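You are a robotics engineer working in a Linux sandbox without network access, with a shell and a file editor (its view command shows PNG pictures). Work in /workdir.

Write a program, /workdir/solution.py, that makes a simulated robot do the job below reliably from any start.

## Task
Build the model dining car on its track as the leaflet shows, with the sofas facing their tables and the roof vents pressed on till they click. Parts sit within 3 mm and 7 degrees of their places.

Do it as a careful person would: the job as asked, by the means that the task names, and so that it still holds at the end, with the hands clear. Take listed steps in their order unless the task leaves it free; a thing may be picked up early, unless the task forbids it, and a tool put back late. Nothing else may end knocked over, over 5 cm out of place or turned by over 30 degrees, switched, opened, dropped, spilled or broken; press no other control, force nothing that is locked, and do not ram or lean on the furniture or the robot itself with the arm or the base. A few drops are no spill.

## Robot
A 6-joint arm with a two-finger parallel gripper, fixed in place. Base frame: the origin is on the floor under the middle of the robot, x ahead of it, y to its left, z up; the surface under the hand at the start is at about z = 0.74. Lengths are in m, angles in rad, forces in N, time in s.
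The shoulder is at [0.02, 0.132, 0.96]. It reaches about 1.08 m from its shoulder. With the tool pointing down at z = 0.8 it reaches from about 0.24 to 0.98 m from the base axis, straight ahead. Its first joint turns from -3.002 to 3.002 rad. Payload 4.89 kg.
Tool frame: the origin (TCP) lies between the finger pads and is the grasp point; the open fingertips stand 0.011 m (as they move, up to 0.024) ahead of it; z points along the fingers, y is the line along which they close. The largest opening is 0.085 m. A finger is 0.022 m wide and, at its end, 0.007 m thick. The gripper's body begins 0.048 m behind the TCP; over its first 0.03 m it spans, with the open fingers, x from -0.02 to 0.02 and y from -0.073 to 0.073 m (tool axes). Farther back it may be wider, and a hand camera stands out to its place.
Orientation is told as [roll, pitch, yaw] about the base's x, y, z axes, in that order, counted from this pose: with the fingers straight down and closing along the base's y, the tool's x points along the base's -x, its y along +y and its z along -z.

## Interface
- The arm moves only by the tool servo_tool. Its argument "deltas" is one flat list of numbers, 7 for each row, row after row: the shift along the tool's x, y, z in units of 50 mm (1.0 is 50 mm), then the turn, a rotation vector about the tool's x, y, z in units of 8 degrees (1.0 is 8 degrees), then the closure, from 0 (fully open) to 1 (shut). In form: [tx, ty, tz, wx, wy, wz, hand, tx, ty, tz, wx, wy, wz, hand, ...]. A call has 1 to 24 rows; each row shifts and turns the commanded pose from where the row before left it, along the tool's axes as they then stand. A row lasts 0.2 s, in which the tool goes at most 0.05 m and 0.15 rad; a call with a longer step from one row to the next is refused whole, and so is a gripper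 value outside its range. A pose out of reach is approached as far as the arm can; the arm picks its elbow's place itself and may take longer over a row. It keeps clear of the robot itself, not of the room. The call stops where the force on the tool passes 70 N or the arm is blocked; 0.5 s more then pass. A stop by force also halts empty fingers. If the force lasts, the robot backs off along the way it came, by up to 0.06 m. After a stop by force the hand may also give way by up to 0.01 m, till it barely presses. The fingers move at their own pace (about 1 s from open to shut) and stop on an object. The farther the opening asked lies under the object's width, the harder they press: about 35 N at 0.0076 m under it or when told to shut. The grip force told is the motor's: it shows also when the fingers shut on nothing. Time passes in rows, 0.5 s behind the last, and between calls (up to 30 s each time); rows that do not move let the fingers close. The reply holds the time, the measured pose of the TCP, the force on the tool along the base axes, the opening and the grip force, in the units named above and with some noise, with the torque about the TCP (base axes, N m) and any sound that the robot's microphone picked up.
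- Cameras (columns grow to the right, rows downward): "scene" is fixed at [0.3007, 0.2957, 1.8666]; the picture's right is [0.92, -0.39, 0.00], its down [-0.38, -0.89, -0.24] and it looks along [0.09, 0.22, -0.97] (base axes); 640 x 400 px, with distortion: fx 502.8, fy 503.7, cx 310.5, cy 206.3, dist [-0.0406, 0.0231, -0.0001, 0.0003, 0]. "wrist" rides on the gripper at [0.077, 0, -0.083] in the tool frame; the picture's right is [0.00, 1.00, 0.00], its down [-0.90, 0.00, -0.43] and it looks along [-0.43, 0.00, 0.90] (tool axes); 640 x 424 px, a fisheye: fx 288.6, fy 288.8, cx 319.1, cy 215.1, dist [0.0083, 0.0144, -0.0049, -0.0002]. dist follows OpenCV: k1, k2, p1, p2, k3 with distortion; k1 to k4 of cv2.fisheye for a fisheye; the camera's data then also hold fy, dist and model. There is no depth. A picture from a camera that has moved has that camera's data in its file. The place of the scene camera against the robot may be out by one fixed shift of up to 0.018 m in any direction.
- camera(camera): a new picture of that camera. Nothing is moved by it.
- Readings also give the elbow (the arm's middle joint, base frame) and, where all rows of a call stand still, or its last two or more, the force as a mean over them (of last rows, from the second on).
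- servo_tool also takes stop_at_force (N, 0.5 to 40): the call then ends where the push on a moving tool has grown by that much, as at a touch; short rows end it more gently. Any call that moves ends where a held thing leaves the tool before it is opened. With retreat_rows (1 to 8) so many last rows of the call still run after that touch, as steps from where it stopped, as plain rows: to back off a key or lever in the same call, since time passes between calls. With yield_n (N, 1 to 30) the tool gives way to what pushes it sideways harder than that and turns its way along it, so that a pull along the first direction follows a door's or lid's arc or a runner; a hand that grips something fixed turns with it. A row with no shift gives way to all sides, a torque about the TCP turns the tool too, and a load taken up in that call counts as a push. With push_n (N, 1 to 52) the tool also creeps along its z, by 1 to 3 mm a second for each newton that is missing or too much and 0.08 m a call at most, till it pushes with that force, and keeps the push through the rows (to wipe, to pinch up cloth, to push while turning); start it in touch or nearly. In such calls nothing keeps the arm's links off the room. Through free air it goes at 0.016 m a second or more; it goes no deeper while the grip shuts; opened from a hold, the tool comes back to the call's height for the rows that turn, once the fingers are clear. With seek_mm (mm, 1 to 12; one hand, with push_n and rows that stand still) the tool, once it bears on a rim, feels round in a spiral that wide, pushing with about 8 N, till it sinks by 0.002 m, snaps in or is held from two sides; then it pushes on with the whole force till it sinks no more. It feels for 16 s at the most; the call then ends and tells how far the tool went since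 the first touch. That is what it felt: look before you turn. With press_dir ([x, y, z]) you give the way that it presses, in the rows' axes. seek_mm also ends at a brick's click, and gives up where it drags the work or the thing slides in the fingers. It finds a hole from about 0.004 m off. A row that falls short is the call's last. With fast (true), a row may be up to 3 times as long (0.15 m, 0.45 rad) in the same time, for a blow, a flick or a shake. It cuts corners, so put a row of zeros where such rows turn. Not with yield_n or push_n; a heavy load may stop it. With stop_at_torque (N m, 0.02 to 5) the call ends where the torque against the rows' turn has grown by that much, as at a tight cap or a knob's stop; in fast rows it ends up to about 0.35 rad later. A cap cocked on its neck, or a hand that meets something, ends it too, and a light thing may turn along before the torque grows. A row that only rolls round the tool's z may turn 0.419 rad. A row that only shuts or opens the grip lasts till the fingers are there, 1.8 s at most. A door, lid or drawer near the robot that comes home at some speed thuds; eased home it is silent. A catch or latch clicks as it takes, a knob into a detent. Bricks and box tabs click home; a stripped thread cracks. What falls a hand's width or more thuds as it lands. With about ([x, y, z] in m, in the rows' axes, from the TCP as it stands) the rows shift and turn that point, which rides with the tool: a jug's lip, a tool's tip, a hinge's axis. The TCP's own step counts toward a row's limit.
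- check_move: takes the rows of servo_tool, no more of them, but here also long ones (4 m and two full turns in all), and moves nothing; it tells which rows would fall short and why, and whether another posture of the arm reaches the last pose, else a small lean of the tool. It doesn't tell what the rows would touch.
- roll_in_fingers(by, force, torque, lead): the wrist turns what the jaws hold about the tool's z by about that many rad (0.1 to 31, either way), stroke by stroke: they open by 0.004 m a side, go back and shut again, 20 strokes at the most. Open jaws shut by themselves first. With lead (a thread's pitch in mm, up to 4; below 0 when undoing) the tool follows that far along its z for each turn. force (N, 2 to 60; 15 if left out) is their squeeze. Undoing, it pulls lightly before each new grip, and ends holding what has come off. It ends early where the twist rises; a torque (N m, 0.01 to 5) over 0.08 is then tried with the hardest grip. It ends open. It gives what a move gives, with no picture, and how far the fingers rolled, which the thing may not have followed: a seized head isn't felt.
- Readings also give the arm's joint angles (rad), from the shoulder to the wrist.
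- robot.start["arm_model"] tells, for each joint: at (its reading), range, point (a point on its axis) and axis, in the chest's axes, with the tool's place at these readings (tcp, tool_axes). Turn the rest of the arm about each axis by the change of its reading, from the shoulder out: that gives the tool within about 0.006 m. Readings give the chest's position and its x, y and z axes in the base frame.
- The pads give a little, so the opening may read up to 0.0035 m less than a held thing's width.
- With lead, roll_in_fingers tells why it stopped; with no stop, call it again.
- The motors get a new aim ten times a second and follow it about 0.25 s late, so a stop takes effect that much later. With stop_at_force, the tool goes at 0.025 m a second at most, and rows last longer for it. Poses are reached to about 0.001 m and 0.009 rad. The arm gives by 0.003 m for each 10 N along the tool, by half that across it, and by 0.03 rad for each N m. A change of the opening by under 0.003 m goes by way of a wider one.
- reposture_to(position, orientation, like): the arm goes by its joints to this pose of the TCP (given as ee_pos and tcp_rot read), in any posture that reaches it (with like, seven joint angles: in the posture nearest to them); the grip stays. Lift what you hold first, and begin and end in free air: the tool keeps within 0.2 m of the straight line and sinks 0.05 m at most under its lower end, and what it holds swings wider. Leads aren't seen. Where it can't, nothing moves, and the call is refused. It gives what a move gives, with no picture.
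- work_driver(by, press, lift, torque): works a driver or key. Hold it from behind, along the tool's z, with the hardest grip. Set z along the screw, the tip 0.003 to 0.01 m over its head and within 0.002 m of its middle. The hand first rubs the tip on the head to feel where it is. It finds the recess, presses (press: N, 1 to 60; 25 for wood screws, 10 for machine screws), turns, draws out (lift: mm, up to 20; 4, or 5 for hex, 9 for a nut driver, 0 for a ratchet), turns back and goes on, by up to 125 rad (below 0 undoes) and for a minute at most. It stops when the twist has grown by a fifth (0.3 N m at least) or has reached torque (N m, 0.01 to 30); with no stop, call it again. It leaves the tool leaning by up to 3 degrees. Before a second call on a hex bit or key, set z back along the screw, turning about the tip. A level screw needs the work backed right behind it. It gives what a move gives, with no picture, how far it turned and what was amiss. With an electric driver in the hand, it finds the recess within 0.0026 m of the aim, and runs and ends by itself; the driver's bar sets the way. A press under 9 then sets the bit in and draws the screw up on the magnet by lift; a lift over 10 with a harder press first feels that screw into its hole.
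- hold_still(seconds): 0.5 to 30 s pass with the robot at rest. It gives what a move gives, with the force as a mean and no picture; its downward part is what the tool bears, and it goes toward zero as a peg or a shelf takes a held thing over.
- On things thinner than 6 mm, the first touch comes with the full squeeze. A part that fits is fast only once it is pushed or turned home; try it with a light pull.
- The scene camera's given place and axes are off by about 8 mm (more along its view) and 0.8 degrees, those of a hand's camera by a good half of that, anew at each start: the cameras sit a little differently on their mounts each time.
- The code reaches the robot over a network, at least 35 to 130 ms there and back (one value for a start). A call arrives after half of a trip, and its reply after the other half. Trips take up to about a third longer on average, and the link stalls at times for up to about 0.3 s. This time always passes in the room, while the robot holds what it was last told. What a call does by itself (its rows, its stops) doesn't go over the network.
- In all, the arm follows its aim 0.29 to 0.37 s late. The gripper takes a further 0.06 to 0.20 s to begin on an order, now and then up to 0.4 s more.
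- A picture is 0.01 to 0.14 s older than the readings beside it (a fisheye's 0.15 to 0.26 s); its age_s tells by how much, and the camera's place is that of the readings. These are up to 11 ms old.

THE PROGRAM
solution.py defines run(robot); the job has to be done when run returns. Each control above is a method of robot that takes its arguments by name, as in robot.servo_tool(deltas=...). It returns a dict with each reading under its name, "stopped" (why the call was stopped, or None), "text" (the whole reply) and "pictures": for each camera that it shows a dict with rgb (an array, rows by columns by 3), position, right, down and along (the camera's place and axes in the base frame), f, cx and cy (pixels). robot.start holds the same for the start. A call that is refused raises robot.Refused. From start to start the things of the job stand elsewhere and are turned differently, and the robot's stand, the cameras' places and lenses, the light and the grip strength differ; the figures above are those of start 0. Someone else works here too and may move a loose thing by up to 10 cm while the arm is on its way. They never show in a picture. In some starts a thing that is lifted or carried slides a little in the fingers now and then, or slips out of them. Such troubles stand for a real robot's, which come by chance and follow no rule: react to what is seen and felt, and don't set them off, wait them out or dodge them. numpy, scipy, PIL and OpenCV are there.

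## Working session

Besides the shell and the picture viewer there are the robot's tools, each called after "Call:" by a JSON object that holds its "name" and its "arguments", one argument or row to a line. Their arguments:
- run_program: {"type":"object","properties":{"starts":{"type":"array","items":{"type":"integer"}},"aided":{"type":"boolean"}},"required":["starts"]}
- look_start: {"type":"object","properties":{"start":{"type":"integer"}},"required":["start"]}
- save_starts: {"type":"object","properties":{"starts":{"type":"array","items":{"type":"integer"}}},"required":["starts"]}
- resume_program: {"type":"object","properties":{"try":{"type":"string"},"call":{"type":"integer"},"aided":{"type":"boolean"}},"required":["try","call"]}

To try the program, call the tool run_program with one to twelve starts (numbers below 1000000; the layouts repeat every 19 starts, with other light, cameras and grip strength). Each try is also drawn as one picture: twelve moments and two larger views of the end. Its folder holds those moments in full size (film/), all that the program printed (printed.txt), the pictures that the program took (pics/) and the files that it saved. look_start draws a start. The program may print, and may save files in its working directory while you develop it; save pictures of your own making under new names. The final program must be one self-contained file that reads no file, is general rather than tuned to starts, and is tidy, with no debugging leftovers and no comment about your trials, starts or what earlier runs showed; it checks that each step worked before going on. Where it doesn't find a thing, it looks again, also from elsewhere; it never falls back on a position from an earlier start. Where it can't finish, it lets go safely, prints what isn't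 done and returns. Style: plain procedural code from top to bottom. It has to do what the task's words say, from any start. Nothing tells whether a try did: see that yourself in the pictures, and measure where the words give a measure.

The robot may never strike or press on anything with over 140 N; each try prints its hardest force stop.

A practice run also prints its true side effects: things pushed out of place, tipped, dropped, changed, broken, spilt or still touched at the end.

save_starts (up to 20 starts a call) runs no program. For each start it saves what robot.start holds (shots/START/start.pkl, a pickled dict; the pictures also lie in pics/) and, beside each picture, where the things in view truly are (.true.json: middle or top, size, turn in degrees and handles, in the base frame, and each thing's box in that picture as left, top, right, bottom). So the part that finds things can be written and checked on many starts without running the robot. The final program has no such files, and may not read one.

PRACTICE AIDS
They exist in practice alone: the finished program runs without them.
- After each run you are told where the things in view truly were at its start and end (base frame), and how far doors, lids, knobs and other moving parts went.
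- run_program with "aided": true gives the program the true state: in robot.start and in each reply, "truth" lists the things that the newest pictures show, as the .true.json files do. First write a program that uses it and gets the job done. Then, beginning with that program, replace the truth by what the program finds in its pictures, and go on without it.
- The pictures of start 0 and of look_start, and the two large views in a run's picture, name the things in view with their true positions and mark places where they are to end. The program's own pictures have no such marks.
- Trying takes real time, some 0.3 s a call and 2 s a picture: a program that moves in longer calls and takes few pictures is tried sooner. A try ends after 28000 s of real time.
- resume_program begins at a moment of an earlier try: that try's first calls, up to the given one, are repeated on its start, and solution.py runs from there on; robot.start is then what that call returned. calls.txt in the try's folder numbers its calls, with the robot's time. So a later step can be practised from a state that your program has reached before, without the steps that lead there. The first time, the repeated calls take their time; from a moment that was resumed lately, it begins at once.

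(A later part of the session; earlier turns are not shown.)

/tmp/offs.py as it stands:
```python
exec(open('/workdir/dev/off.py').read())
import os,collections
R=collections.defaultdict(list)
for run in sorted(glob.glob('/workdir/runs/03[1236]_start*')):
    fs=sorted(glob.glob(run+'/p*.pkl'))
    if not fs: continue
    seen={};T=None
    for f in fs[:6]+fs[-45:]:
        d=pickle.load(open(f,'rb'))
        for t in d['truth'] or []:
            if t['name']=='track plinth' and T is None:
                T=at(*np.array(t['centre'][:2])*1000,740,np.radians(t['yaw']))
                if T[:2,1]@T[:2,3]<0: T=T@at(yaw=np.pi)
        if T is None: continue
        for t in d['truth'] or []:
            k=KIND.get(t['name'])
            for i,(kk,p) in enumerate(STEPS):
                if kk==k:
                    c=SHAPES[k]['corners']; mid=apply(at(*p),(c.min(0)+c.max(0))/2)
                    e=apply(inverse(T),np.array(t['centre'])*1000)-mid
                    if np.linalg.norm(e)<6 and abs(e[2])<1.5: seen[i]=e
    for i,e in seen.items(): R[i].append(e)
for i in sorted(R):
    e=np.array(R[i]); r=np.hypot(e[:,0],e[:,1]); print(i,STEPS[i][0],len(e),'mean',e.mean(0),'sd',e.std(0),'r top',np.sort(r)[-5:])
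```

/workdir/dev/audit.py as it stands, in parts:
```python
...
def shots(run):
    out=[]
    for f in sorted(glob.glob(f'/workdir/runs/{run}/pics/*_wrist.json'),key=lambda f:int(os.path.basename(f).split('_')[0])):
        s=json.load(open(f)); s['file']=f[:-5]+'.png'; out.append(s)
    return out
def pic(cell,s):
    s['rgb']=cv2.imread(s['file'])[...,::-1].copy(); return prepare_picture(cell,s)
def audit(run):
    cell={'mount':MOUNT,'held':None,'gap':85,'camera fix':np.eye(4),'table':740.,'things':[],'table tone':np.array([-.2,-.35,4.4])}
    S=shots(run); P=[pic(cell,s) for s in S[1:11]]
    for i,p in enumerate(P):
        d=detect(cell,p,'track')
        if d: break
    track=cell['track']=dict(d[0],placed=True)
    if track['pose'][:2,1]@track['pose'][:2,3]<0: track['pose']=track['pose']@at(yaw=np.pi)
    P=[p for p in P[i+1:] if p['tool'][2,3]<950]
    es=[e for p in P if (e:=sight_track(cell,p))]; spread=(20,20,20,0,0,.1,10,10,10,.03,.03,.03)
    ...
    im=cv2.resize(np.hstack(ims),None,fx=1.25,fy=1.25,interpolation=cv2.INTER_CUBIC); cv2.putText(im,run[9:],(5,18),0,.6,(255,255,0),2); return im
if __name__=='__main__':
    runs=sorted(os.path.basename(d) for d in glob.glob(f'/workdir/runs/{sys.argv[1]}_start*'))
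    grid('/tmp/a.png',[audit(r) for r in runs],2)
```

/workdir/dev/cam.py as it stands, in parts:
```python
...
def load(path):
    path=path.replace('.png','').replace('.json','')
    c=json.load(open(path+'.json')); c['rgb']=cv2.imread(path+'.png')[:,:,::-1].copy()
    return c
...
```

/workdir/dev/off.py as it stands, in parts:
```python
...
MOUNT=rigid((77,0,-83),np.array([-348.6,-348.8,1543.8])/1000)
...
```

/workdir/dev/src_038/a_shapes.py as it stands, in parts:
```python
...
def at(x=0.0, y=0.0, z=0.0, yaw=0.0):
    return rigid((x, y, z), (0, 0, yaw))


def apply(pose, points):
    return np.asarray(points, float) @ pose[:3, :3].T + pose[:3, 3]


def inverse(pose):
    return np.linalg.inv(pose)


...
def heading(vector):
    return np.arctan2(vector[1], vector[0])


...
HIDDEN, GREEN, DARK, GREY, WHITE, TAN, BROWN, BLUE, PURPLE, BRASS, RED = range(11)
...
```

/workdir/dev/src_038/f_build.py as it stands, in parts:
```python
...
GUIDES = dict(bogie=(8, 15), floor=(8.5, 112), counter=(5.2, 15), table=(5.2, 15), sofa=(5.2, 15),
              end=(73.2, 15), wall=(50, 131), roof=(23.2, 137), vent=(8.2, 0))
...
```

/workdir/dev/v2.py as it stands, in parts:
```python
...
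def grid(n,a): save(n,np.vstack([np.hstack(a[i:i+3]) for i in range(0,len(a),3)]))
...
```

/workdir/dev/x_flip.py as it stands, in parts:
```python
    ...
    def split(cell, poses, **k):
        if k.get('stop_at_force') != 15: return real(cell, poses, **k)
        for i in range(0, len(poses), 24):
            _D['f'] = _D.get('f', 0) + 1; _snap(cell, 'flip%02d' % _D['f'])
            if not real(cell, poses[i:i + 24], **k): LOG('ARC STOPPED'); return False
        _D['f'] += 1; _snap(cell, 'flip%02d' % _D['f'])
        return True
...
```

```bash
cd /workdir; for r in 025 031 032 033 034 036; do echo $r $(ls runs/${r}_start*/p*.pkl 2>/dev/null | wc -l); done; df -h /workdir | tail -1; python - <<'EOF'
import pickle,glob
for run in sorted(glob.glob('/workdir/runs/036_start*')):
    L=[]
    for f in sorted(glob.glob(run+'/p*.pkl')):
        d=pickle.load(open(f,'rb'))
        L+=[(f[-7:-4],t['centre'],t['yaw']) for t in d['truth'] or [] if t['name']=='track plinth']
    print(run[-12:],len(L),L[:1],L[-1:])
EOF
```

```text
025 1834
031 1417
032 1615
033 0
034 515
036 1686
/dev/vda        252G  7.2G   74G   9% /
036_start100 0 [] []
036_start101 0 [] []
036_start102 0 [] []
036_start103 0 [] []
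036_start104 0 [] []
036_start105 0 [] []
036_start106 0 [] []
/036_start85 0 [] []
/036_start96 0 [] []
/036_start97 0 [] []
/036_start98 0 [] []
/036_start99 0 [] []
```

```bash
cd /workdir; python - <<'EOF'
s=open('/tmp/offs.py').read()
a=s.index("        for t in d['truth'] or []:\n            if t['name']=='track"); b=s.index("        if T is None: continue")
s=s[:a]+"""        if 'track' in d['cell'] and f not in fs[:12]:
            P=d['cell']['track']['pose']; yaw=np.round(heading(P[:3,0])/(np.pi/4))*np.pi/4; q=apply(at(yaw=-yaw),P[:3,3])
            g=np.array([np.round(q[0]/50)*50,np.round((q[1]-565)/50)*50+565]); assert np.linalg.norm(g-q[:2])<8,(g,q)
            T=at(yaw=yaw)@at(*g,740)
"""+s[b:]
open('/tmp/offs.py','w').write(s.replace('03[1236]','0[23][12456]'))
EOF
OMP_NUM_THREADS=1 python /tmp/offs.py
```

```text
2 floor 60 mean [ 0.    0.15 -0.5 ] sd [0.79 0.68 0.  ] r top [1.45 1.56 1.64 1.76 1.76]
3 counter 57 mean [ 0.12  0.11 -0.24] sd [0.99 0.81 0.  ] r top [2.21 2.24 2.24 2.24 2.24]
4 table 56 mean [ 0.12  0.26 -0.64] sd [0.97 0.94 0.  ] r top [2.24 2.24 2.24 2.24 2.24]
5 table 55 mean [ 0.08 -0.02 -0.64] sd [0.93 0.97 0.  ] r top [2.05 2.24 2.24 2.24 2.4 ]
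6 sofa 56 mean [ 0.09  0.23 -0.39] sd [0.81 0.89 0.  ] r top [2.   2.24 2.24 2.24 2.42]
7 sofa 55 mean [ 0.05  0.22 -0.39] sd [0.86 0.97 0.  ] r top [2.03 2.14 2.24 2.24 2.37]
8 sofa 52 mean [ 0.1   0.01 -0.39] sd [0.93 0.84 0.  ] r top [2.06 2.06 2.24 2.38 2.43]
9 sofa 52 mean [-0.04  0.02 -0.39] sd [0.98 0.97 0.  ] r top [2.17 2.17 2.24 2.24 2.24]
10 end 53 mean [-0.14  0.37  0.05] sd [1.13 1.   0.  ] r top [1.95 2.07 2.19 2.27 5.64]
11 end 52 mean [ 0.04 -0.27  0.05] sd [0.87 1.05 0.  ] r top [2.2  2.26 2.26 2.53 2.59]
12 wall 45 mean [-0.17  0.06  0.2 ] sd [1.18 0.89 0.  ] r top [2.25 2.25 2.65 2.72 3.25]
13 wall 44 mean [-0.05  0.29  0.2 ] sd [1.07 0.8  0.  ] r top [2.01 2.21 2.27 2.3  2.49]
14 roof 40 mean [-0.01  0.32 -0.39] sd [0.94 0.89 0.  ] r top [2.01 2.05 2.1  2.24 2.24]
15 vent 21 mean [0.25 0.4  0.55] sd [0.7  0.96 0.  ] r top [1.53 1.63 1.65 1.8  2.01]
16 vent 9 mean [-0.05  0.01  0.55] sd [0.77 0.85 0.  ] r top [1.14 1.15 1.36 1.37 1.63]
```

```bash
cd /workdir; cat > /tmp/offs2.py <<'EOF'
exec(open('/workdir/dev/off.py').read())
import os,collections
rows=[]; TE=[]
B=[];
for run in sorted(glob.glob('/workdir/runs/0[23][12456]_start*')):
    fs=sorted(glob.glob(run+'/p*.pkl'))
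    if len(fs)<60: continue
    tr={};ms={};bo={}
    for f in fs[12:]:
        d=pickle.load(open(f,'rb')); c=d['cell']
        P=c['track']['pose']; yaw=np.round(heading(P[:3,0])/(np.pi/4))*np.pi/4; q=apply(at(yaw=-yaw),P[:3,3])
        g=np.array([np.round(q[0]/50)*50,np.round((q[1]-565)/50)*50+565]); T=at(yaw=yaw)@at(*g,740)
        n=sum(t['placed'] and t['kind'] in GUIDES for t in c['things'])
        for t in d['truth'] or []:
            e=apply(inverse(T),np.array(t['centre'])*1000)
            if t['name']=='carriage floor' and n>=3: tr[n]=e[:2]
            if t['name']=='bogie' and n==2 and abs(e[1])<5: bo[e[0]>0]=e[:2]-(112*np.sign(e[0]),0)
        for t in c['things']:
            if t['kind']=='floor' and t['placed']: ms[n]=apply(inverse(P),t['pose'][:3,3])[:2]
    TE.append(np.r_[q[:2]-g,(heading(P[:3,0])-yaw)*1000]); B+=list(bo.values())
    if all(k in tr and k in ms for k in (3,6,10,12,14,15)): rows.append([np.r_[tr[k],ms[k]] for k in (3,6,10,12,14,15)])
rows=np.array(rows); print(len(rows)); print('track err',np.mean(TE,0),np.std(TE,0)); print('bogie',np.mean(B,0),np.std(B,0))
print('mean',rows.mean(0)); print('sd',rows.std(0)); print('sd true-meas',(rows[...,:2]-rows[...,2:]).std(0))
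print('sd change true',np.diff(rows,axis=1).std(0))
EOF
OMP_NUM_THREADS=1 python /tmp/offs2.py; cat dev/src/c_motion.py
```

```text
39
track err [ 0.14 -0.04 -0.12] [0.53 0.48 0.72]
bogie [-0.    0.03] [0.45 0.43]
mean [[ 0.21  0.28  0.12  0.35]
 [ 0.15  0.25  0.11  0.27]
 [ 0.22  0.29  0.14  0.33]
 [ 0.05  0.26  0.14  0.28]
 [-0.02  0.19  0.14  0.33]
 [-0.01  0.17  0.14  0.29]]
sd [[0.65 0.65 0.58 0.54]
 [0.75 0.67 0.66 0.59]
 [0.82 0.67 0.73 0.69]
 [0.72 0.68 0.67 0.63]
 [0.71 0.73 0.76 0.6 ]
 [0.73 0.76 0.77 0.59]]
sd true-meas [[0.44 0.41]
 [0.48 0.3 ]
 [0.57 0.42]
 [0.38 0.29]
 [0.35 0.37]
 [0.34 0.4 ]]
sd change true [[0.45 0.51 0.49 0.35]
 [0.76 0.57 0.66 0.5 ]
 [0.68 0.42 0.59 0.43]
 [0.35 0.42 0.3  0.25]
 [0.11 0.11 0.06 0.12]]
# ---------------------------------------------------------------- the arm's reach

ARM_AXIS, SHOULDER_HEIGHT, FULL_STRETCH = np.array([60.0, 0.0]), 960, 811


def wrist_joints(tool):
    """Where the wrist's three joints are, from the hand back, for this pose of the tool."""
    last = apply(tool, (0, 0, -242))
    outward = last[:2] - ARM_AXIS
    swing = heading(outward) - np.arcsin(min(134 / np.linalg.norm(outward), 1))
    aside = np.array([-np.sin(swing), np.cos(swing), 0])
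    link = np.cross(aside, tool[:3, 2])
    middle = last + 100 * link / np.linalg.norm(link)
    return np.array([last, middle, middle - 134 * aside])


def stretch(tool):
    return np.linalg.norm(wrist_joints(tool)[2] - (*ARM_AXIS, SHOULDER_HEIGHT))


def elbow_crowding(tool):
    """By how much the elbow leans back too far towards the robot's right, where it would meet the robot's body."""
    wrist, reach = wrist_joints(tool)[2] - (*ARM_AXIS, SHOULDER_HEIGHT), stretch(tool)
    rise = np.arcsin(wrist[2] / reach) + np.arccos(min((425 ** 2 + reach ** 2 - 392 ** 2) / (850 * reach), 1))
    return max(425 * max(-np.cos(rise), 0) * np.sin(heading(wrist)) - 80, 0)


def last_joint(tool):
    last, middle, _ = wrist_joints(tool)
    return -heading((middle - last) @ tool[:3, :3])


def neutral_yaw(position):
    """The yaw at which the last joint stands about in the middle of its range."""
    return heading(position) - 0.2


def wrist_is_free(tool):
    """Whether the hand is well out of line with the wrist's first axis."""
    _, middle, first = wrist_joints(tool)
    return abs((middle - first) @ tool[:3, 2]) < 0.8 * 134


def behind_leaflet(cell, tool):
    """Whether any of the hand or of the arm's links is behind the leaflet's face, where it could tip it over."""
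    joints = np.vstack([wrist_joints(tool), (*ARM_AXIS, SHOULDER_HEIGHT)])
    links = np.linspace(joints[:-1], joints[1:], 12).reshape(-1, 3)
    hand = apply(tool, np.vstack([part['corners'] for part in hand_solids(40)]))
    for leaflet, (points, girth) in product(things_of(cell, 'leaflet', True), ((hand, 0), (links, 55))):
        x, y, z = apply(inverse(leaflet['pose']), points).T
        if ((abs(x) < 210 + girth) & (y > 0.577 * z - girth) & (z < 257 + girth)).any():
            return True
    return False


def reachable(cell, tool):
    """Whether the arm gets there with its wrist well over the things on the table."""
    joints = wrist_joints(tool)
    return (165 < stretch(tool) < FULL_STRETCH and abs(last_joint(tool)) < 2.85 and wrist_is_free(tool)
            and joints[:, 2].min() > cell['table'] + 125 and np.hypot(*joints[0, :2]) > 290
            and not elbow_crowding(tool) and not behind_leaflet(cell, tool))


# ---------------------------------------------------------------- moving

class Mishap(Exception):
    """A step went wrong, and may be tried again."""


class Unfinished(Exception):
    """The job can't go on."""


def forget(cell, thing):
    cell['things'] = [other for other in cell['things'] if other is not thing]


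def lose(cell, thing):
    """Note that the part has to be looked for afresh, however it lies, near where it last was."""
    forget(cell, thing)
    cell['lost'][thing['kind']] = thing['pose']


def note_reading(cell, reply):
    tool = at(*np.array(reply['ee_pos']) * 1000 + cell['reading offset'])
    tool[:3, :3] = Rotation.from_euler('xyz', reply['tcp_rot']).as_matrix() @ np.diag([-1, 1, -1])
    cell.update(tool=tool, aim=tool, gap=reply['finger_gap'] * 1000, moment=np.array(reply['moment']),
                force=np.array(reply.get('mean force') or reply['wrist_force']))
    cell['sounds'] += str(reply.get('heard', ''))
    if held := cell['held']:
        held['pose'] = tool @ held['in hand']
        if cell['gap'] < 0.4 * held['gap']:
            cell['held'] = None
            lose(cell, held)
            raise Mishap('it slipped out of the fingers')


def line(start, goal, step=40.0):
    """Poses from start to goal, turning the way that the last joint allows."""
    yaws = []
    for pose in (start, goal):
        about = neutral_yaw(pose[:3, 3]) - last_joint(pose)
        yaws.append(about + wrap(yaw_and_tilt(pose)[0] - about))
    spin, shift = yaws[1] - yaws[0], goal[:3, 3] - start[:3, 3]
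    rest = turn_of(inverse(at(yaw=spin) @ start) @ goal)
    turn = abs(spin) + np.linalg.norm(rest)
    count = int(max(np.linalg.norm(shift) / step, turn / np.clip(step / 240, 0.04, 0.12))) + 1
    return [at(*start[:3, 3] + share * shift, share * spin) @ rigid(turn=turn_of(start)) @ rigid(turn=share * rest)
            for share in np.arange(1, count + 1) / count]


def follow(cell, poses, rest=2, **options):
    """Go through the poses and rest for some rows; False if the arm was stopped or fell short.

    The joints move in coarse steps, so the tool ends up to a millimetre beside its aim.
    That much is mostly let be: chasing it would only make the tool jump about.
    """
    poses = poses + poses[-1:] * rest
    for first in range(0, len(poses), 24):
        leg = poses[first:first + 24]
        steps = [inverse(before) @ after for before, after in zip([cell['aim'], *leg], leg)]
        rows = [[*step[:3, 3] / 50, *turn_of(step) / np.radians(8), cell['closure']] for step in steps]
        reply = cell['robot'].servo_tool(deltas=np.ravel(rows).tolist(), **options)
        note_reading(cell, reply)
        if 'left the tool' in str(reply['stopped']):
            note_reading(cell, cell['robot'].hold_still(seconds=1.5))
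        lag = inverse(cell['tool']) @ leg[-1]
        if reply['stopped'] or np.linalg.norm(lag[:3, 3]) > 9 or np.linalg.norm(turn_of(lag)) > 0.028:
            return False
        cell['aim'] = cell['tool'] @ rigid(0.75 * lag[:3, 3].clip(-0.8, 0.8), 0.75 * turn_of(lag).clip(-0.005, 0.005))
    return True


def move_to(cell, goal, step=40.0, **options):
    return follow(cell, line(cell['aim'], goal, step), **options)


def move_up(cell, height, step=10.0, **options):
    return move_to(cell, at(z=height) @ cell['aim'], step, **options)


def offset(pose, goal, span):
    """How far points up to span along the x axis are from their places: level and in height."""
    points = [(span * s, 0, 0) for s in BOTH]
    gaps = apply(pose, points) - apply(goal, points)
    return np.hypot(gaps[:, 0], gaps[:, 1]).max(), abs(gaps[:, 2]).max()


def settle(cell, goal, tolerance, span=30, tries=4):
    """Correct the tool's pose till it is at the goal."""
    for _ in range(tries):
        level, height = offset(cell['tool'], goal, span)
        if level < tolerance and height < tolerance + span / 150:
            break
        move_to(cell, goal, step=5)


def set_opening(cell, gap):
    cell['closure'] = float(np.clip(1 - gap / 85.3, 0, 1))
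    follow(cell, [cell['aim']], rest=0)


def obstacle_points(cell, but=None):
    clouds = [apply(thing['pose'], SHAPES[thing['kind']]['cloud'])
              for thing in cell['things'] if thing is not cell['held'] and thing is not but]
    return np.vstack([np.zeros((1, 3)), *clouds])


def distance_to(solids, pose, points):
    """About the least distance from the points to the solids, up to 30 mm; negative inside."""
    local, least = apply(inverse(pose), points[np.hypot(*(points[:, :2] - pose[:2, 3]).T) < 300]), 30.0
    for part in solids:
        close = ((local > part['corners'].min(0) - 30) & (local < part['corners'].max(0) + 30)).all(1)
        if close.any():
            least = min(least, (local[close] @ part['planes'][:, :3].T + part['planes'][:, 3]).max(1).min())
    return least


def map_squares(points):
    return tuple(np.clip(points[:, :2] / 5 + 300, 0, 599).astype(int).T)


def safe_heights(cell):
    """For each 5 mm square of the table, the height above which the hand and its load may pass."""
    points = obstacle_points(cell)
    heights = np.full((600, 600), cell['table'] + 45, np.float32)
    np.maximum.at(heights, map_squares(points), points[:, 2])
    return cv2.dilate(heights, cv2.getStructuringElement(cv2.MORPH_ELLIPSE, (7, 7))) + 13


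def way_over(heights, body, stops, step):
    """Poses along the stops, raised so that the body's points clear the heights: first up, then down."""
    way = np.array([stops[0], *(pose for start, end in zip(stops, stops[1:]) for pose in line(start, end, step))])
    for _ in range(3):
        needed = []
        for pose in way:
            outward = 1.2 * elbow_crowding(pose) - max(stretch(pose) - FULL_STRETCH, 0)
            pose[:2, 3] *= 1 + outward / np.hypot(*pose[:2, 3])
            points = apply(pose, body)
            needed.append(pose[2, 3] + (heights[map_squares(points)] - points[:, 2]).max())
        z = np.maximum(way[:, 2, 3], maximum_filter1d(needed, 3))
        way[:, 2, 3] = np.minimum(np.maximum.accumulate(z), np.maximum.accumulate(z[::-1])[::-1])
    return way


def detours(cell, goal):
    """Lists of stops that lead the held part along either side of the car, and in from there."""
    track, direct = cell['track']['pose'], line(cell['aim'], goal, 20)
    for side in BOTH:
        stops = [at(*track[:3, 1] * (100 * side - (inverse(track) @ pose @ cell['held']['in hand'])[1, 3])) @ pose
                 for pose in (direct[len(direct) // 3], goal)]
        if all(reachable(cell, at(z=60) @ stop) for stop in stops):
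            yield from (stops, stops[1:])


def travel(cell, goal):
    """Go up, across as low as is safely clear, and down to the goal by feel.

    A part in hand is carried slowly and low, round the tall things rather than over them.
    """
    held, heights, body = cell['held'], safe_heights(cell), surface_points(hand_solids(cell['gap']), 12)
    if held:
        step, body = 20, np.vstack([body, apply(held['in hand'], SHAPES[held['kind']]['cloud'])])
        low = at(z=min(cell['aim'][2, 3] - goal[2, 3], 0)) @ goal
        ways = [way_over(heights, body, [cell['aim'], *stops, low], step) for stops in [[], *detours(cell, low)]]
        across = min(ways, key=lambda way: (((way @ held['in hand'])[:, 2, 3] - cell['table']) ** 2).sum())
        across[-1, 2, 3] = max(across[-1, 2, 3], goal[2, 3])
    else:
        step = 32
        across = way_over(heights, body, [cell['aim'], goal], step)
    way = [pose for start, end in zip([cell['aim'], *across], across) for pose in line(start, end, 1.45 * step)]
    arrived = follow(cell, way)
    if arrived and across[-1, 2, 3] > goal[2, 3] + 1:
        arrived = move_to(cell, goal, step=5, stop_at_force=8)
    if not arrived:
        raise Mishap('the arm did not get to where it had to go')
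    settle(cell, goal, 1.5, tries=2)


def photograph(cell):
    return prepare_picture(cell, cell['robot'].camera(camera='wrist')['pictures']['wrist'])


def look_from(cell, views):
    """Take a picture, with the hand open, from the first of the views that is free and in reach."""
    hand, points = hand_solids(85), obstacle_points(cell)
    for view in views:
        if reachable(cell, view) and distance_to(hand, view, points) > 12:
            travel(cell, view)
            if cell['closure'] > 0.01:
                set_opening(cell, 85)
            return photograph(cell)
    return None


def views_of(point, distance, yaws, tilts=(0.0, 0.35, 0.65)):
    return [tool_pose(point, yaw, tilt) @ at(z=-distance - back)
            for back in (0, 50, 120) for tilt in tilts for yaw in yaws]
```

```bash
cd /workdir; sed -i 's/    for i,e in seen.items(): R\[i\].append(e)/    for i,e in seen.items():\n        R[i].append(e)\n        if np.hypot(*e[:2])>2.6: print(run[-14:],i,e)/' /tmp/offs.py; OMP_NUM_THREADS=1 python /tmp/offs.py | head -5; cat dev/src/e_grasp.py
```

```text
ns/024_start20 10 [-5.55 -1.    0.05]
ns/025_start46 12 [-2.62  0.38  0.2 ]
ns/031_start56 12 [3.13 0.88 0.2 ]
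ns/031_start62 12 [ 2.42 -1.24  0.2 ]
2 floor 60 mean [ 0.    0.15 -0.5 ] sd [0.79 0.68 0.  ] r top [1.45 1.56 1.64 1.76 1.76]
# ---------------------------------------------------------------- choosing a grip

# The ways to pinch a part: along which of its axes, the width there and the middle of that width.
PINCHES = dict(bogie=[(1, 46, 0), (0, 66, 0)], floor=[(1, 58, 0)],
               counter=[(1, 36, 0), (0, 22, 0), (2, 38.5, 19.2)], table=[(1, 36, 0), (0, 24, 0), (2, 21.3, 10.6)],
               sofa=[(1, 36, 0), (0, 18, 0), (2, 29, 14.4)], end=[(1, 58, 0), (0, 29, -2), (2, 50, 25)],
               wall=[(1, 4, 0)], roof=[(1, 58, 0)], vent=[(1, 17, 0)])
# To be fitted into the car, a part is pinched across from above: the heights over its foot
# that the fingertips may then have, and how far off its middle they may be.
TIP_HEIGHTS = dict(bogie=(9, 14), floor=(2, 4), counter=(6, 14), table=(7, 14), sofa=(3, 8), end=(30, 38),
                   wall=(31,), roof=(2, 4), vent=(2.5,))
SHIFTS = dict(floor=(0, 20, -20, 40, -40), roof=(0, 20, -20, 40, -40), wall=(0, 28, -28, 56, -56),
              sofa=(0, -5), vent=(0,))


def twins_of(kind, pose):
    """The poses in which the part looks just the same."""
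    turns = dict(sofa=1, end=1, vent=12).get(kind, 2)
    return [pose @ at(yaw=2 * np.pi * k / turns) for k in range(turns)]


def grip_of(pose, tool, width, cost, rest=None, way=None, spares=(11, 7)):
    """A grip on a part that lies in this pose, with the tool's pose on the part and the width pinched.

    The fingers come in at the first pose of way, wider by one of the spares, and go along it as they shut.
    A grip with a rest only serves to lay the part down elsewhere, that way up.
    """
    return dict(pose=pose, tool=tool, width=width, cost=cost, rest=rest, way=way or [tool], spares=spares)


def fitting_grips(cell, thing, seat):
    """The grips in which the part can go straight into its seat."""
    kind, track, width = thing['kind'], cell['track']['pose'], PINCHES[thing['kind']][0][1]
    outward = apply(inverse(track), seat[:3, 3])[0] * track[:3, 0]
    grips = []
    for pose, side, (i, height), (j, shift) in product(
            twins_of(kind, thing['pose']), (0, np.pi), enumerate(TIP_HEIGHTS[kind]),
            enumerate(SHIFTS.get(kind, (0, 5, -5)))):
        tool = tool_pose((shift, 0, height + finger_reach(width)), side)
        if pose[2, 2] > 0.88 and reachable(cell, seat @ tool):
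            camera_inside = (seat @ tool)[:3, 0] @ outward < -20
            turn = abs(last_joint(seat @ tool) - last_joint(pose @ tool))
            grips.append(grip_of(pose, tool, width, 2 * i + 3 * j + 3 * camera_inside + turn / 2))
    return grips


def resting_poses(kind, pose, axis):
    """How a part that is pinched along this axis may be laid down: upright or on a side; a roof also on its back.

    A vent may be let go aslant, as it rocks back onto its wide foot.
    """
    up = pose[2, :3] * (np.arange(3) != axis)
    side = abs(up[:2]).argmax() if axis == 2 else 1 - axis
    on_side = np.cross(np.copysign(np.eye(3)[side], up[side]), (0, 0, np.pi / 2))
    turns, poses = [np.zeros(3)] if axis < 2 and up[2] > -0.35 else [], []
    if kind == 'roof':
        turns = turns or [np.array([np.pi, 0, 0])]
    elif up[2] < 0.7:
        turns += [on_side, on_side / 3] if kind == 'vent' else [on_side]
    for turn in turns:
        corners = apply(rigid(turn=turn), SHAPES[kind]['corners'])
        poses.append(rigid(-np.append((corners.min(0) + corners.max(0))[:2] / 2, corners[:, 2].min()), turn))
    return poses


def pinches(kind, pose, axis, width, middle):
    """The tool's poses on the part, with slanted fingers too, in which the pads hold it along this axis.

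    Each comes with a cost, which is low for upright fingers that hold much of the part near its middle.
    """
    cloud, across = SHAPES[kind]['cloud'], np.eye(3)[axis]
    up = pose[2, :3] * (1 - across) / np.linalg.norm(pose[2, :3] * (1 - across))
    level = np.eye(4)
    level[:3, :3] = np.c_[np.cross(across, up), across, up]
    points = apply(inverse(level), cloud)
    level = level @ at(points[:, 0].mean(), middle, points[:, 2].min())
    for side, tilt, height, shift in product((0, np.pi), np.arange(-1.05, 0.6, 0.2625), (2, 6, 12, 20, 30, 55),
                                             (0, 4, -4, 9, -9, 20, -20, 40, -40)):
        tips = level @ tool_pose((shift, 0, height + 11 * abs(np.sin(tilt))), side, tilt)
        x, y, z = apply(inverse(tips), cloud).T
        pressed = (abs(x) < 11) & (z < 0) & (z > -36) & (abs(abs(y) - width / 2) < 1.5)
        depth = min(-z[pressed & (y * s > 0)].min(initial=0) for s in BOTH)
        if depth > 3:
            lever = np.linalg.norm(apply(pose, cloud[pressed].mean(0))[:2] - apply(pose, cloud.mean(0))[:2])
            cost = 4 * abs(tilt) + max(14 - depth, 0) / 1.5 + np.sqrt(lever) + 40 / pressed.sum()
            yield tips @ at(z=-finger_reach(width)), cost


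def shifting_grips(kind, part_pose):
    """The grips in which the part can be laid down elsewhere, upright if it can be."""
    grips = turning_grips(part_pose) if kind == 'roof' else []
    skews = (0, 0.22, -0.22, 0.44, -0.44) if SHAPES[kind]['radius'] < 50 else (0,)
    poses = twins_of(kind, part_pose)[:6 if kind == 'vent' and abs(part_pose[2, 2]) > 0.99 else 1]
    for pose, (axis, width, middle) in product(poses, PINCHES[kind]):
        if abs(pose[2, axis]) > 0.45:
            continue
        for (tool, cost), rest in product(pinches(kind, pose, axis, width, middle), resting_poses(kind, pose, axis)):
            if -1.1 < yaw_and_tilt(rest @ tool)[1] < 0.6 and lowest_of(hand_solids(width)[:2], rest @ tool) > 1.5:
                grips += [grip_of(pose, tool, width, cost + 20 * (rest[2, 2] < 0.8) + 20 * abs(skew), rest,
                                  [skewed(pose, tool, skew)], np.array([11, 7]) + 30 * abs(skew)) for skew in skews]
    return grips


def skewed(pose, tool, skew):
    """The tool's pose on the part, turned about the plumb line; the fingers then turn the part as they shut."""
    tips = apply(tool, (0, 0, 15))
    return rigid(tips, skew * pose[2, :3]) @ at(*-tips) @ tool


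def face_up(wall_pose):
    return max(twins_of('wall', wall_pose), key=lambda pose: pose[2, 1])


def lying_flat(foot):
    """A wall that lies face up, with its foot this far along y."""
    return rigid((0, foot, 2.1), (np.pi / 2, 0, 0))


def flat_grips(wall_pose):
    """The grips across a fallen wall, or across one of its rails, in which it can be laid over an edge of the rack."""
    pose, grips = face_up(wall_pose), []
    spans = (49.6, 24.8, (0, 28, 56, 84, 112)), (20, 10, (0, 58, 86)), (7, 46, (0, 58, 86))
    for (width, middle, shifts), side, way, depth in product(spans, (0, np.pi), BOTH, (4, -0.8)):
        face = rigid((0, -2.1, middle), (-np.pi / 2, 0, 0))
        grips += [grip_of(pose, face @ tool_pose((way * shift, 0, finger_reach(width) - depth), side), width,
                          shift / 12 - width / 8 - depth, lying_flat(24.8)) for shift in shifts]
    return grips if pose[2, 1] > 0.8 else []


def scooping_grips(wall_pose):
    """The grips for a fallen wall with room under its top edge: the fingers raise that edge as they shut.

    Those near its ends only serve to stand it in the rack again.
    """
    pose, edge = face_up(wall_pose), np.array([0, -2.1, 49.6])
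    raised = rigid(turn=(min(np.arcsin(pose[2, 2].clip(-1, 1)) - np.pi / 4, 0), 0, 0))
    grips = []
    for side, shift in product((0, np.pi), range(-112, 113, 28)):
        tool = tool_pose((shift, 0, 36.6 + finger_reach(4)), side)
        way = [at(*edge - apply(raised, edge)) @ raised @ at(y=8.4) @ tool, raised @ tool]
        cost, rest = (-30, None) if abs(shift) < 60 else (0, np.eye(4))
        grips.append(grip_of(pose, tool, 4, cost + abs(shift) / 6, rest, way, (23,)))
    return grips if pose[2, 2] > -0.1 and abs(pose[2, 0]) < 0.3 else []


def turning_grips(roof_pose):
    """The slanted grips near the ends of a roof that lies on its back, in which it can be turned over."""
    tool = rigid((0, 0, 14.75), (np.pi, 0, 0)) @ tool_pose((95, 0, 12.5), 0, -1.05) @ at(z=-finger_reach(58))
    return [dict(grip_of(pose, tool, 58, -20, np.eye(4)), turning=True)
            for pose in twins_of('roof', roof_pose) if pose[2, 2] < -0.9]


def lowest_of(solids, pose):
    return apply(pose, np.vstack([part['corners'] for part in solids]))[:, 2].min()


def room_for(cell, tool, gap, points):
    """How far the hand stays from the points as it comes in to this pose; 0 if it can't come there."""
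    hand, back = hand_solids(gap), tool @ at(z=-45)
    if lowest_of(hand, tool) < cell['table'] + 1.5 or not all(
            reachable(cell, pose) for pose in (tool, back, at(z=60) @ tool)):
        return 0.0
    room = 30.0
    for pose in (tool, tool @ at(z=-22), back, at(z=25) @ back):
        if room > 1.5:
            room = min(room, distance_to(hand, pose, points))
    return room


def between_pads(tool, gap, points):
    """Whether any of the points is between the fingers."""
    x, y, z = apply(inverse(tool @ at(z=finger_reach(gap))), points).T
    return ((abs(x) < 11) & (abs(y) < gap / 2) & (z < -3) & (z > -45)).any()


def best_grip(cell, thing, grips):
    """The best of the grips that is in reach, has room, takes nothing else along and has not just failed.

    It comes with the opening to come in with.
    """
    points, others, best = obstacle_points(cell), obstacle_points(cell, but=thing), None
    grips = [grip for grip in grips if not any(
        max(offset(grip['pose'] @ grip['way'][0], tool, 30)) < 4 for tool in cell['failed poses'])]
    for grip in grips:
        grip['cost'] += abs(last_joint(grip['pose'] @ grip['way'][0]))
    for grip in sorted(grips, key=lambda grip: grip['cost']):
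        for spare in grip['spares']:
            if best and grip['cost'] > best['cost']:
                return best
            tool, opening = grip['pose'] @ grip['way'][0], min(grip['width'] + spare, 85)
            if len(grip['way']) == 1 and between_pads(tool, opening, others):
                continue
            room = room_for(cell, tool, opening, points)
            cost = grip['cost'] + 2 * max(5 - room, 0)
            if room > 1.5 and (not best or cost < best['cost']):
                best = dict(grip, cost=cost, opening=opening)
    return best


def under_car(cell, thing):
    """Whether some of the part lies under the car's floor, or nearly."""
    points = apply(thing['pose'], SHAPES[thing['kind']]['cloud'])
    return any((abs(apply(inverse(floor['pose']), points) - (0, 0, -30)) < (158, 34, 37)).all(1).any()
               for floor in things_of(cell, 'floor', True))


def choose_grip(cell, thing, seat):
    """A grip that takes the part straight to its seat, else one to lay it down better with, else None."""
    if grip := best_grip(cell, thing, fitting_grips(cell, thing, seat)):
        return grip
    if thing['kind'] == 'wall':
        may_rise = thing['pose'][2, 2] > 0.7 or not under_car(cell, thing)
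        return best_grip(cell, thing, flat_grips(thing['pose']) + scooping_grips(thing['pose']) * bool(may_rise))
    return best_grip(cell, thing, shifting_grips(thing['kind'], thing['pose']))


# ---------------------------------------------------------------- taking a part and laying it down

def look_at(cell, thing):
    """Look closely at a loose thing; returns it as it now stands, or None if it isn't about there."""
    pose, kind = thing['pose'], thing['kind']
    picture = look_from(cell, views_of(pose[:3, 3], 100 + 0.7 * SHAPES[kind]['radius'],
                                       heading(pose[:3, 3]) + np.array([0, 0.7, -0.7, 1.4, -1.4])))
    if picture is None:
        return None
    if stands_loose(cell, thing):
        thing.update(identify(cell, picture, kind, *pose[:2, 3]) or {})
    else:
        thing['pose'] = refit(cell, picture, thing)[0]
    update_things(cell, picture)
    return nearest_of(cell, kind, pose)


def can_wait(cell, thing):
    """Whether the part is a fallen wall that is in nothing's way: it is raised more easily on the empty rack."""
    return thing['kind'] == 'wall' and all(
        gap_between(thing, other) > 6 for other in cell['things'] if other is not thing)


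def find_part(cell, kind, seat):
    """A loose part of this kind, measured from near by; one that has just been lost comes first."""
    lost = {other: locate(cell, other, cell['lost'].pop(other)) for other in list(cell['lost'])}.get(kind)
    if lost and not can_wait(cell, lost):
        return lost
    search_table(cell, {kind: 1} if kind in NEEDED else {})
    if parts := things_of(cell, kind):
        thing = min(parts, key=lambda part: (can_wait(cell, part), apart(part['pose'], seat)))
        if found := lost if thing is lost else look_at(cell, thing):
            return found
        raise Mishap('it is not where it was')
    for x, y in STATIONS:
        if thing := locate(cell, kind, cell['track']['pose'] @ at(x, y)):
            return thing
    raise Unfinished(f'no {kind} was found')


def pick_up(cell, thing, grip):
    """Go over the part, measure it once more, and take it with this grip."""
    thing['pose'], width = grip['pose'], grip['width']
    cloud = apply(inverse(grip['tool']), SHAPES[thing['kind']]['cloud'])
    back = at(z=cloud[np.hypot(cloud[:, 0], cloud[:, 1]) < 45, 2].min() - 8 - finger_reach(width))
    set_opening(cell, grip['opening'])
    travel(cell, thing['pose'] @ grip['way'][0] @ back)
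    picture = photograph(cell)
    loose = stands_loose(cell, thing)
    pose, quality = fit_edges(cell, [picture], thing, LEVEL, (6, 3, 1.5)) if loose else refit(cell, picture, thing)
    if quality > 0.35 and colour_share(cell, picture, thing)[1] > 0.3:
        thing['pose'], way = pose, [pose @ tool for tool in grip['way']]
        move_to(cell, way[0] @ back)
        if move_to(cell, way[0], step=4, stop_at_force=5):
            settle(cell, way[0], 0.9)
            cell['closure'] = 1.0
            for tool in way[1:]:
                move_to(cell, tool, step=12)
            set_opening(cell, 0)
            if (0.9 if grip['rest'] is None else 0.3) * width - 1 < cell['gap'] < width + grip['spares'][-1] - 4:
                # Shutting squares the part between the pads; what is left of the miss stays.
                miss = inverse(cell['tool']) @ way[-1]
                thing['in hand'] = rigid(miss[:3, 3] * (1, 0, 1), turn_of(miss) * (0, 1, 0)) @ inverse(grip['tool'])
                thing.update(grip=grip, gap=cell['gap'])
                cell['held'] = thing
                return
            set_opening(cell, grip['opening'])
        cell['failed poses'].append(way[0])
        move_to(cell, cell['aim'] @ back, step=10)
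    lose(cell, thing)
    raise Mishap('it could not be taken')


def let_go(cell):
    """Open the fingers a little and draw them back clear of the part."""
    held, cell['held'] = cell['held'], None
    set_opening(cell, held['grip']['width'] + 9)
    move_to(cell, cell['aim'] @ at(z=-55), step=10)


def table_places(cell):
    """Poses in which the held part can lie on the table: first those near by, well in reach and with much room."""
    held, edges, tree = cell['held'], cell['table edges'], cKDTree(obstacle_points(cell)[:, :2])
    rest = np.eye(4) if held['grip']['rest'] is None else held['grip']['rest']
    cloud = SHAPES[held['kind']]['cloud']
    spots = apply(cell['track']['pose'], np.mgrid[-500:500:20, -200:300:20, :1].reshape(3, -1).T)
    awkward = (abs(np.hypot(*spots[:, :2].T) - 630) - 170).clip(0)
    costs = np.linalg.norm(spots - held['pose'][:3, 3], axis=1) + 3 * awkward
    options = []
    for yaw in heading(cell['track']['pose'][:3, 0]) + np.arange(12) * np.pi / 6:
        outlines = spots[:, None, :2] + apply(at(yaw=yaw) @ rest, cloud[::len(cloud) // 40 + 1])[:, :2]
        on_table = (outlines @ edges[:, :2].T + edges[:, 2] < 0).all((1, 2))
        room = tree.query(outlines, distance_upper_bound=60)[0].min(1).clip(0, 60)
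        turn = np.linalg.norm(turn_of(inverse(at(yaw=yaw) @ rest) @ held['pose']))
        options += [(costs[i] - 8 * room[i] + 20 * turn, at(*spots[i], yaw) @ rest)
                    for i in np.flatnonzero(on_table & (room > 8))]
    return [pose for _, pose in sorted(options, key=lambda option: option[0])]


def rack_places(cell):
    """Poses for the held wall: upright in a slot of the rack, or flat on it with its top edge standing out."""
    held, stand = cell['held'], things_of(cell, 'empty_rack', True)[0]
    if held['grip']['width'] < 5:
        poses = [pose for side in BOTH for pose in twins_of('wall', stand['pose'] @ at(0, RACK_Y * side, RACK_Z))]
    else:
        edges = [(x, 42 * side, np.pi * (side > 0)) for x in (0, 70, -70) for side in BOTH]
        edges += [(140 * side, 0, side * np.pi / 2) for side in BOTH]
        ledges = [stand['pose'] @ at(x, y, RACK_TOP, yaw) @ lying_flat(34.6) for x, y, yaw in edges]
        poses = [pose for pose in ledges
                 if best_grip(cell, held, [grip for grip in scooping_grips(pose) if grip['rest'] is None])]
    points = obstacle_points(cell, but=stand)
    return sorted((pose for pose in poses if distance_to(SHAPES['wall']['solids'], pose, points) > 3),
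                  key=lambda pose: apart(pose, held['pose']))


def way_down(held, place):
    """The tool's poses that lay the held part in this place.

    A roof that is being turned over is stood on its far end, and swivels between the pads as the hand sinks.
    """
    if not held['grip'].get('turning'):
        return [place @ inverse(held['in hand'])]
    return [place @ tool_pose((248 * np.cos(a) - 153 - 40 * a, 0, 240 * np.sin(a) + 4), np.pi, 0.3 + 1.25 * a)
            @ at(z=-finger_reach(58)) for a in np.linspace(0.8, 0, 24)]


def free_places(cell, first):
    """The places for the held part at which the hand has room as well: this first one, then the best of the others."""
    held, points = cell['held'], obstacle_points(cell)
    on_rack, room, lift = (rack_places(cell), 1.5, 6) if held['kind'] == 'wall' else ([], 8, 0)
    for place in sorted(on_rack + table_places(cell), key=lambda place: not np.array_equal(place, first)):
        way = way_down(held, place)
        if (all(apart(way[0], tool) > 25 for tool in cell['failed poses'])
                and all(map(wrist_is_free, line(cell['aim'], way[0], 100)))
                and all(room_for(cell, at(z=lift) @ tool, held['grip']['width'] + 9, points) > room
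                        for tool in way[::4])):
            yield place


def choose_place(cell, first=None):
    """The best free place for the held part; if it won't be upright there, one from which it can be set upright."""
    held, righting = cell['held'], []
    rest = held['grip']['rest']
    if rest is not None and rest[2, 2] < 0.8:
        righting = [grip for grip in shifting_grips(held['kind'], rest) if grip['rest'][2, 2] > 0.8]
    places = []
    for place in islice(free_places(cell, first), 80):
        grips = [dict(grip, pose=place @ inverse(rest) @ grip['pose']) for grip in righting]
        if not grips or best_grip(cell, held, grips):
            return place
        places.append(place)
    if not places:
        raise Mishap('there is no room to lay it down')
    return places[0]


def set_down(cell):
    """Lay the held part on the table, or a wall on the rack, after a look at whether the place is still free."""
    held, place = cell['held'], choose_place(cell)
    try:
        travel(cell, at(z=55) @ way_down(held, place)[0])
        update_things(cell, photograph(cell))
        place = choose_place(cell, place)
        travel(cell, at(z=20) @ way_down(held, place)[0])
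    except Mishap:
        cell['failed poses'].append(way_down(held, place)[0])
        raise
    follow(cell, [at(z=20) @ tool for tool in way_down(held, place)], rest=0, stop_at_force=15)
    move_up(cell, -26, step=1.5, stop_at_force=3)
    let_go(cell)
    held['pose'] = place
    lose(cell, held)


def ways_out(cell, thing):
    """Level shifts of the part: first those that give it room without pushing it into the other things."""
    others = [other for other in cell['things'] if other is not thing]
    cloud, points = apply(thing['pose'], SHAPES[thing['kind']]['cloud']), obstacle_points(cell, but=thing)
    in_plan, edges = cKDTree(points[points[:, 2] > cloud[:, 2].min() + 2, :2]), cell['table edges']
    touch, options = min(0, *(gap_between(thing, other) for other in others)) - 1, []
    for angle in heading(cell['track']['pose'][:3, 0]) + np.arange(24) * np.pi / 12:
        pushed = 0.0
        for length in range(10, 130, 10):
            shift = length * np.array([np.cos(angle), np.sin(angle), 0])
            moved, plan = dict(thing, pose=at(*shift) @ thing['pose']), (cloud + shift)[:, :2]
            pushed += sum(max(touch - gap_between(moved, other), 0) for other in others)
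            cramped = (50 - in_plan.query(plan)[0].clip(0, 50)).mean()
            outside = (plan @ edges[:, :2].T + edges[:, 2]).max().clip(0)
            far = max(np.hypot(*plan.mean(0)) - 800, 0)
            detour = abs(length - 30) / (5 + SHAPES[thing['kind']]['radius'] / 5)
            options.append((cramped + 10 * pushed + outside + far / 5 + detour, shift))
    return [shift for _, shift in sorted(options, key=lambda option: option[0])]


def draw_out(cell):
    """Slide the part that has just been taken out from under the car: lifted there, it would tip the car over."""
    held, others = cell['held'], obstacle_points(cell)
    if not under_car(cell, held):
        return
    for shift in ways_out(cell, held):
        hands = [at(*share * shift + (0, 0, 3)) @ cell['aim'] for share in (0.5, 1)]
        if (np.linalg.norm(shift) < 55 and not under_car(cell, dict(held, pose=at(*0.7 * shift) @ held['pose']))
                and all(distance_to(hand_solids(cell['gap']), hand, others) > 1 for hand in hands)):
            move_to(cell, hands[-1], step=3, stop_at_force=5)
            break
    if under_car(cell, held):
        cell['failed poses'].append(cell['aim'])
        let_go(cell)
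        lose(cell, held)
        raise Mishap('it is still under the car')


def pressing_poses(thing):
    """Poses in which the shut fingertips bear on the part from above, first the upright ones near its middle."""
    cloud, options = apply(thing['pose'], SHAPES[thing['kind']]['cloud']), []
    for spot, yaw, tilt in product(cloud[::len(cloud) // 25 + 1], np.arange(12) * np.pi / 6, (0, 0.3, -0.3, 0.6, -0.6)):
        top = cloud[np.hypot(*(cloud - spot)[:, :2].T) < 12, 2].max() + 11 * abs(np.sin(tilt))
        tool = tool_pose((*spot[:2], top), yaw, tilt) @ at(z=-finger_reach(0))
        options.append((np.hypot(*(spot - cloud.mean(0))[:2]) + 30 * abs(tilt) + abs(last_joint(tool)), tool))
    return [tool for _, tool in sorted(options, key=lambda option: option[0])]


def drag_clear(cell, thing):
    """Press the shut fingers on a part that offers no grip, and drag it to where it has more room."""
    lose(cell, thing)
    others = obstacle_points(cell)
    tools = list(islice((tool for tool in pressing_poses(thing) if room_for(cell, tool, 0, others) > 3), 60))
    for shift, tool in product(ways_out(cell, thing)[:40], tools):
        if all(room_for(cell, at(*share * shift) @ tool, 0, others) > 3 for share in (1, 0.7, 0.35)):
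            set_opening(cell, 0)
            travel(cell, tool @ at(z=-15))
            move_to(cell, tool @ at(z=6), step=2, stop_at_force=3)
            follow(cell, line(cell['aim'], at(*shift) @ cell['aim'], 3), push_n=6, stop_at_force=15)
            move_to(cell, cell['tool'] @ at(z=-45), step=10)
            lose(cell, dict(thing, pose=at(*shift) @ thing['pose']))
            return
    raise Mishap('there is no way to get at it')


def make_room(cell, thing, seat):
    """Drag a part that offers no grip to where it does; if there is no such place, shift the loose part next to it."""
    others = [other for other in cell['things'] if other is not thing]
    neighbours = [other for other in others if stands_loose(cell, other) and gap_between(thing, other) < 29]
    dragged = dict(thing, pose=at(*ways_out(cell, thing)[0]) @ thing['pose'])
    if neighbours and not choose_grip(dict(cell, things=[*others, dragged]), dragged, seat):
        neighbour = min(neighbours, key=lambda other: gap_between(thing, other))
        if grip := best_grip(cell, neighbour, shifting_grips(neighbour['kind'], neighbour['pose'])):
            pick_up(cell, neighbour, grip)
            set_down(cell)
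        else:
            drag_clear(cell, neighbour)
    else:
        drag_clear(cell, thing)
```

```bash
cd /workdir; cat > /tmp/cnt.py <<'EOF'
exec(open('/workdir/dev/audit.py').read().split("if __name__")[0])
ims=[]
for d in sorted(glob.glob(f'/workdir/runs/{sys.argv[1]}_start*')):
    run=os.path.basename(d); cell={'mount':MOUNT,'held':None,'gap':20,'camera fix':np.eye(4),'table':740.,'things':[],'table tone':np.array([-.2,-.35,4.4])}
    for s in shots(run)[::-1]:
        p=pic(cell,s); L=p['labels']; red=cv2.morphologyEx((L==RED).astype(np.uint8),cv2.MORPH_OPEN,np.ones((9,9)))
        if red[40:300,150:490].sum()>900 and (L==BLUE).sum()>600: break
    im=cv2.resize((255*(p['image']/255.)**.6).astype(np.uint8),None,fx=.6,fy=.6,interpolation=cv2.INTER_AREA); cv2.putText(im,run[9:]+' '+os.path.basename(s['file'])[:3],(5,18),0,.6,(255,255,0),2); ims.append(im)
grid('/tmp/a.png',ims,4)
EOF
OMP_NUM_THREADS=1 python /tmp/cnt.py 038
```

```text
(no output)
```

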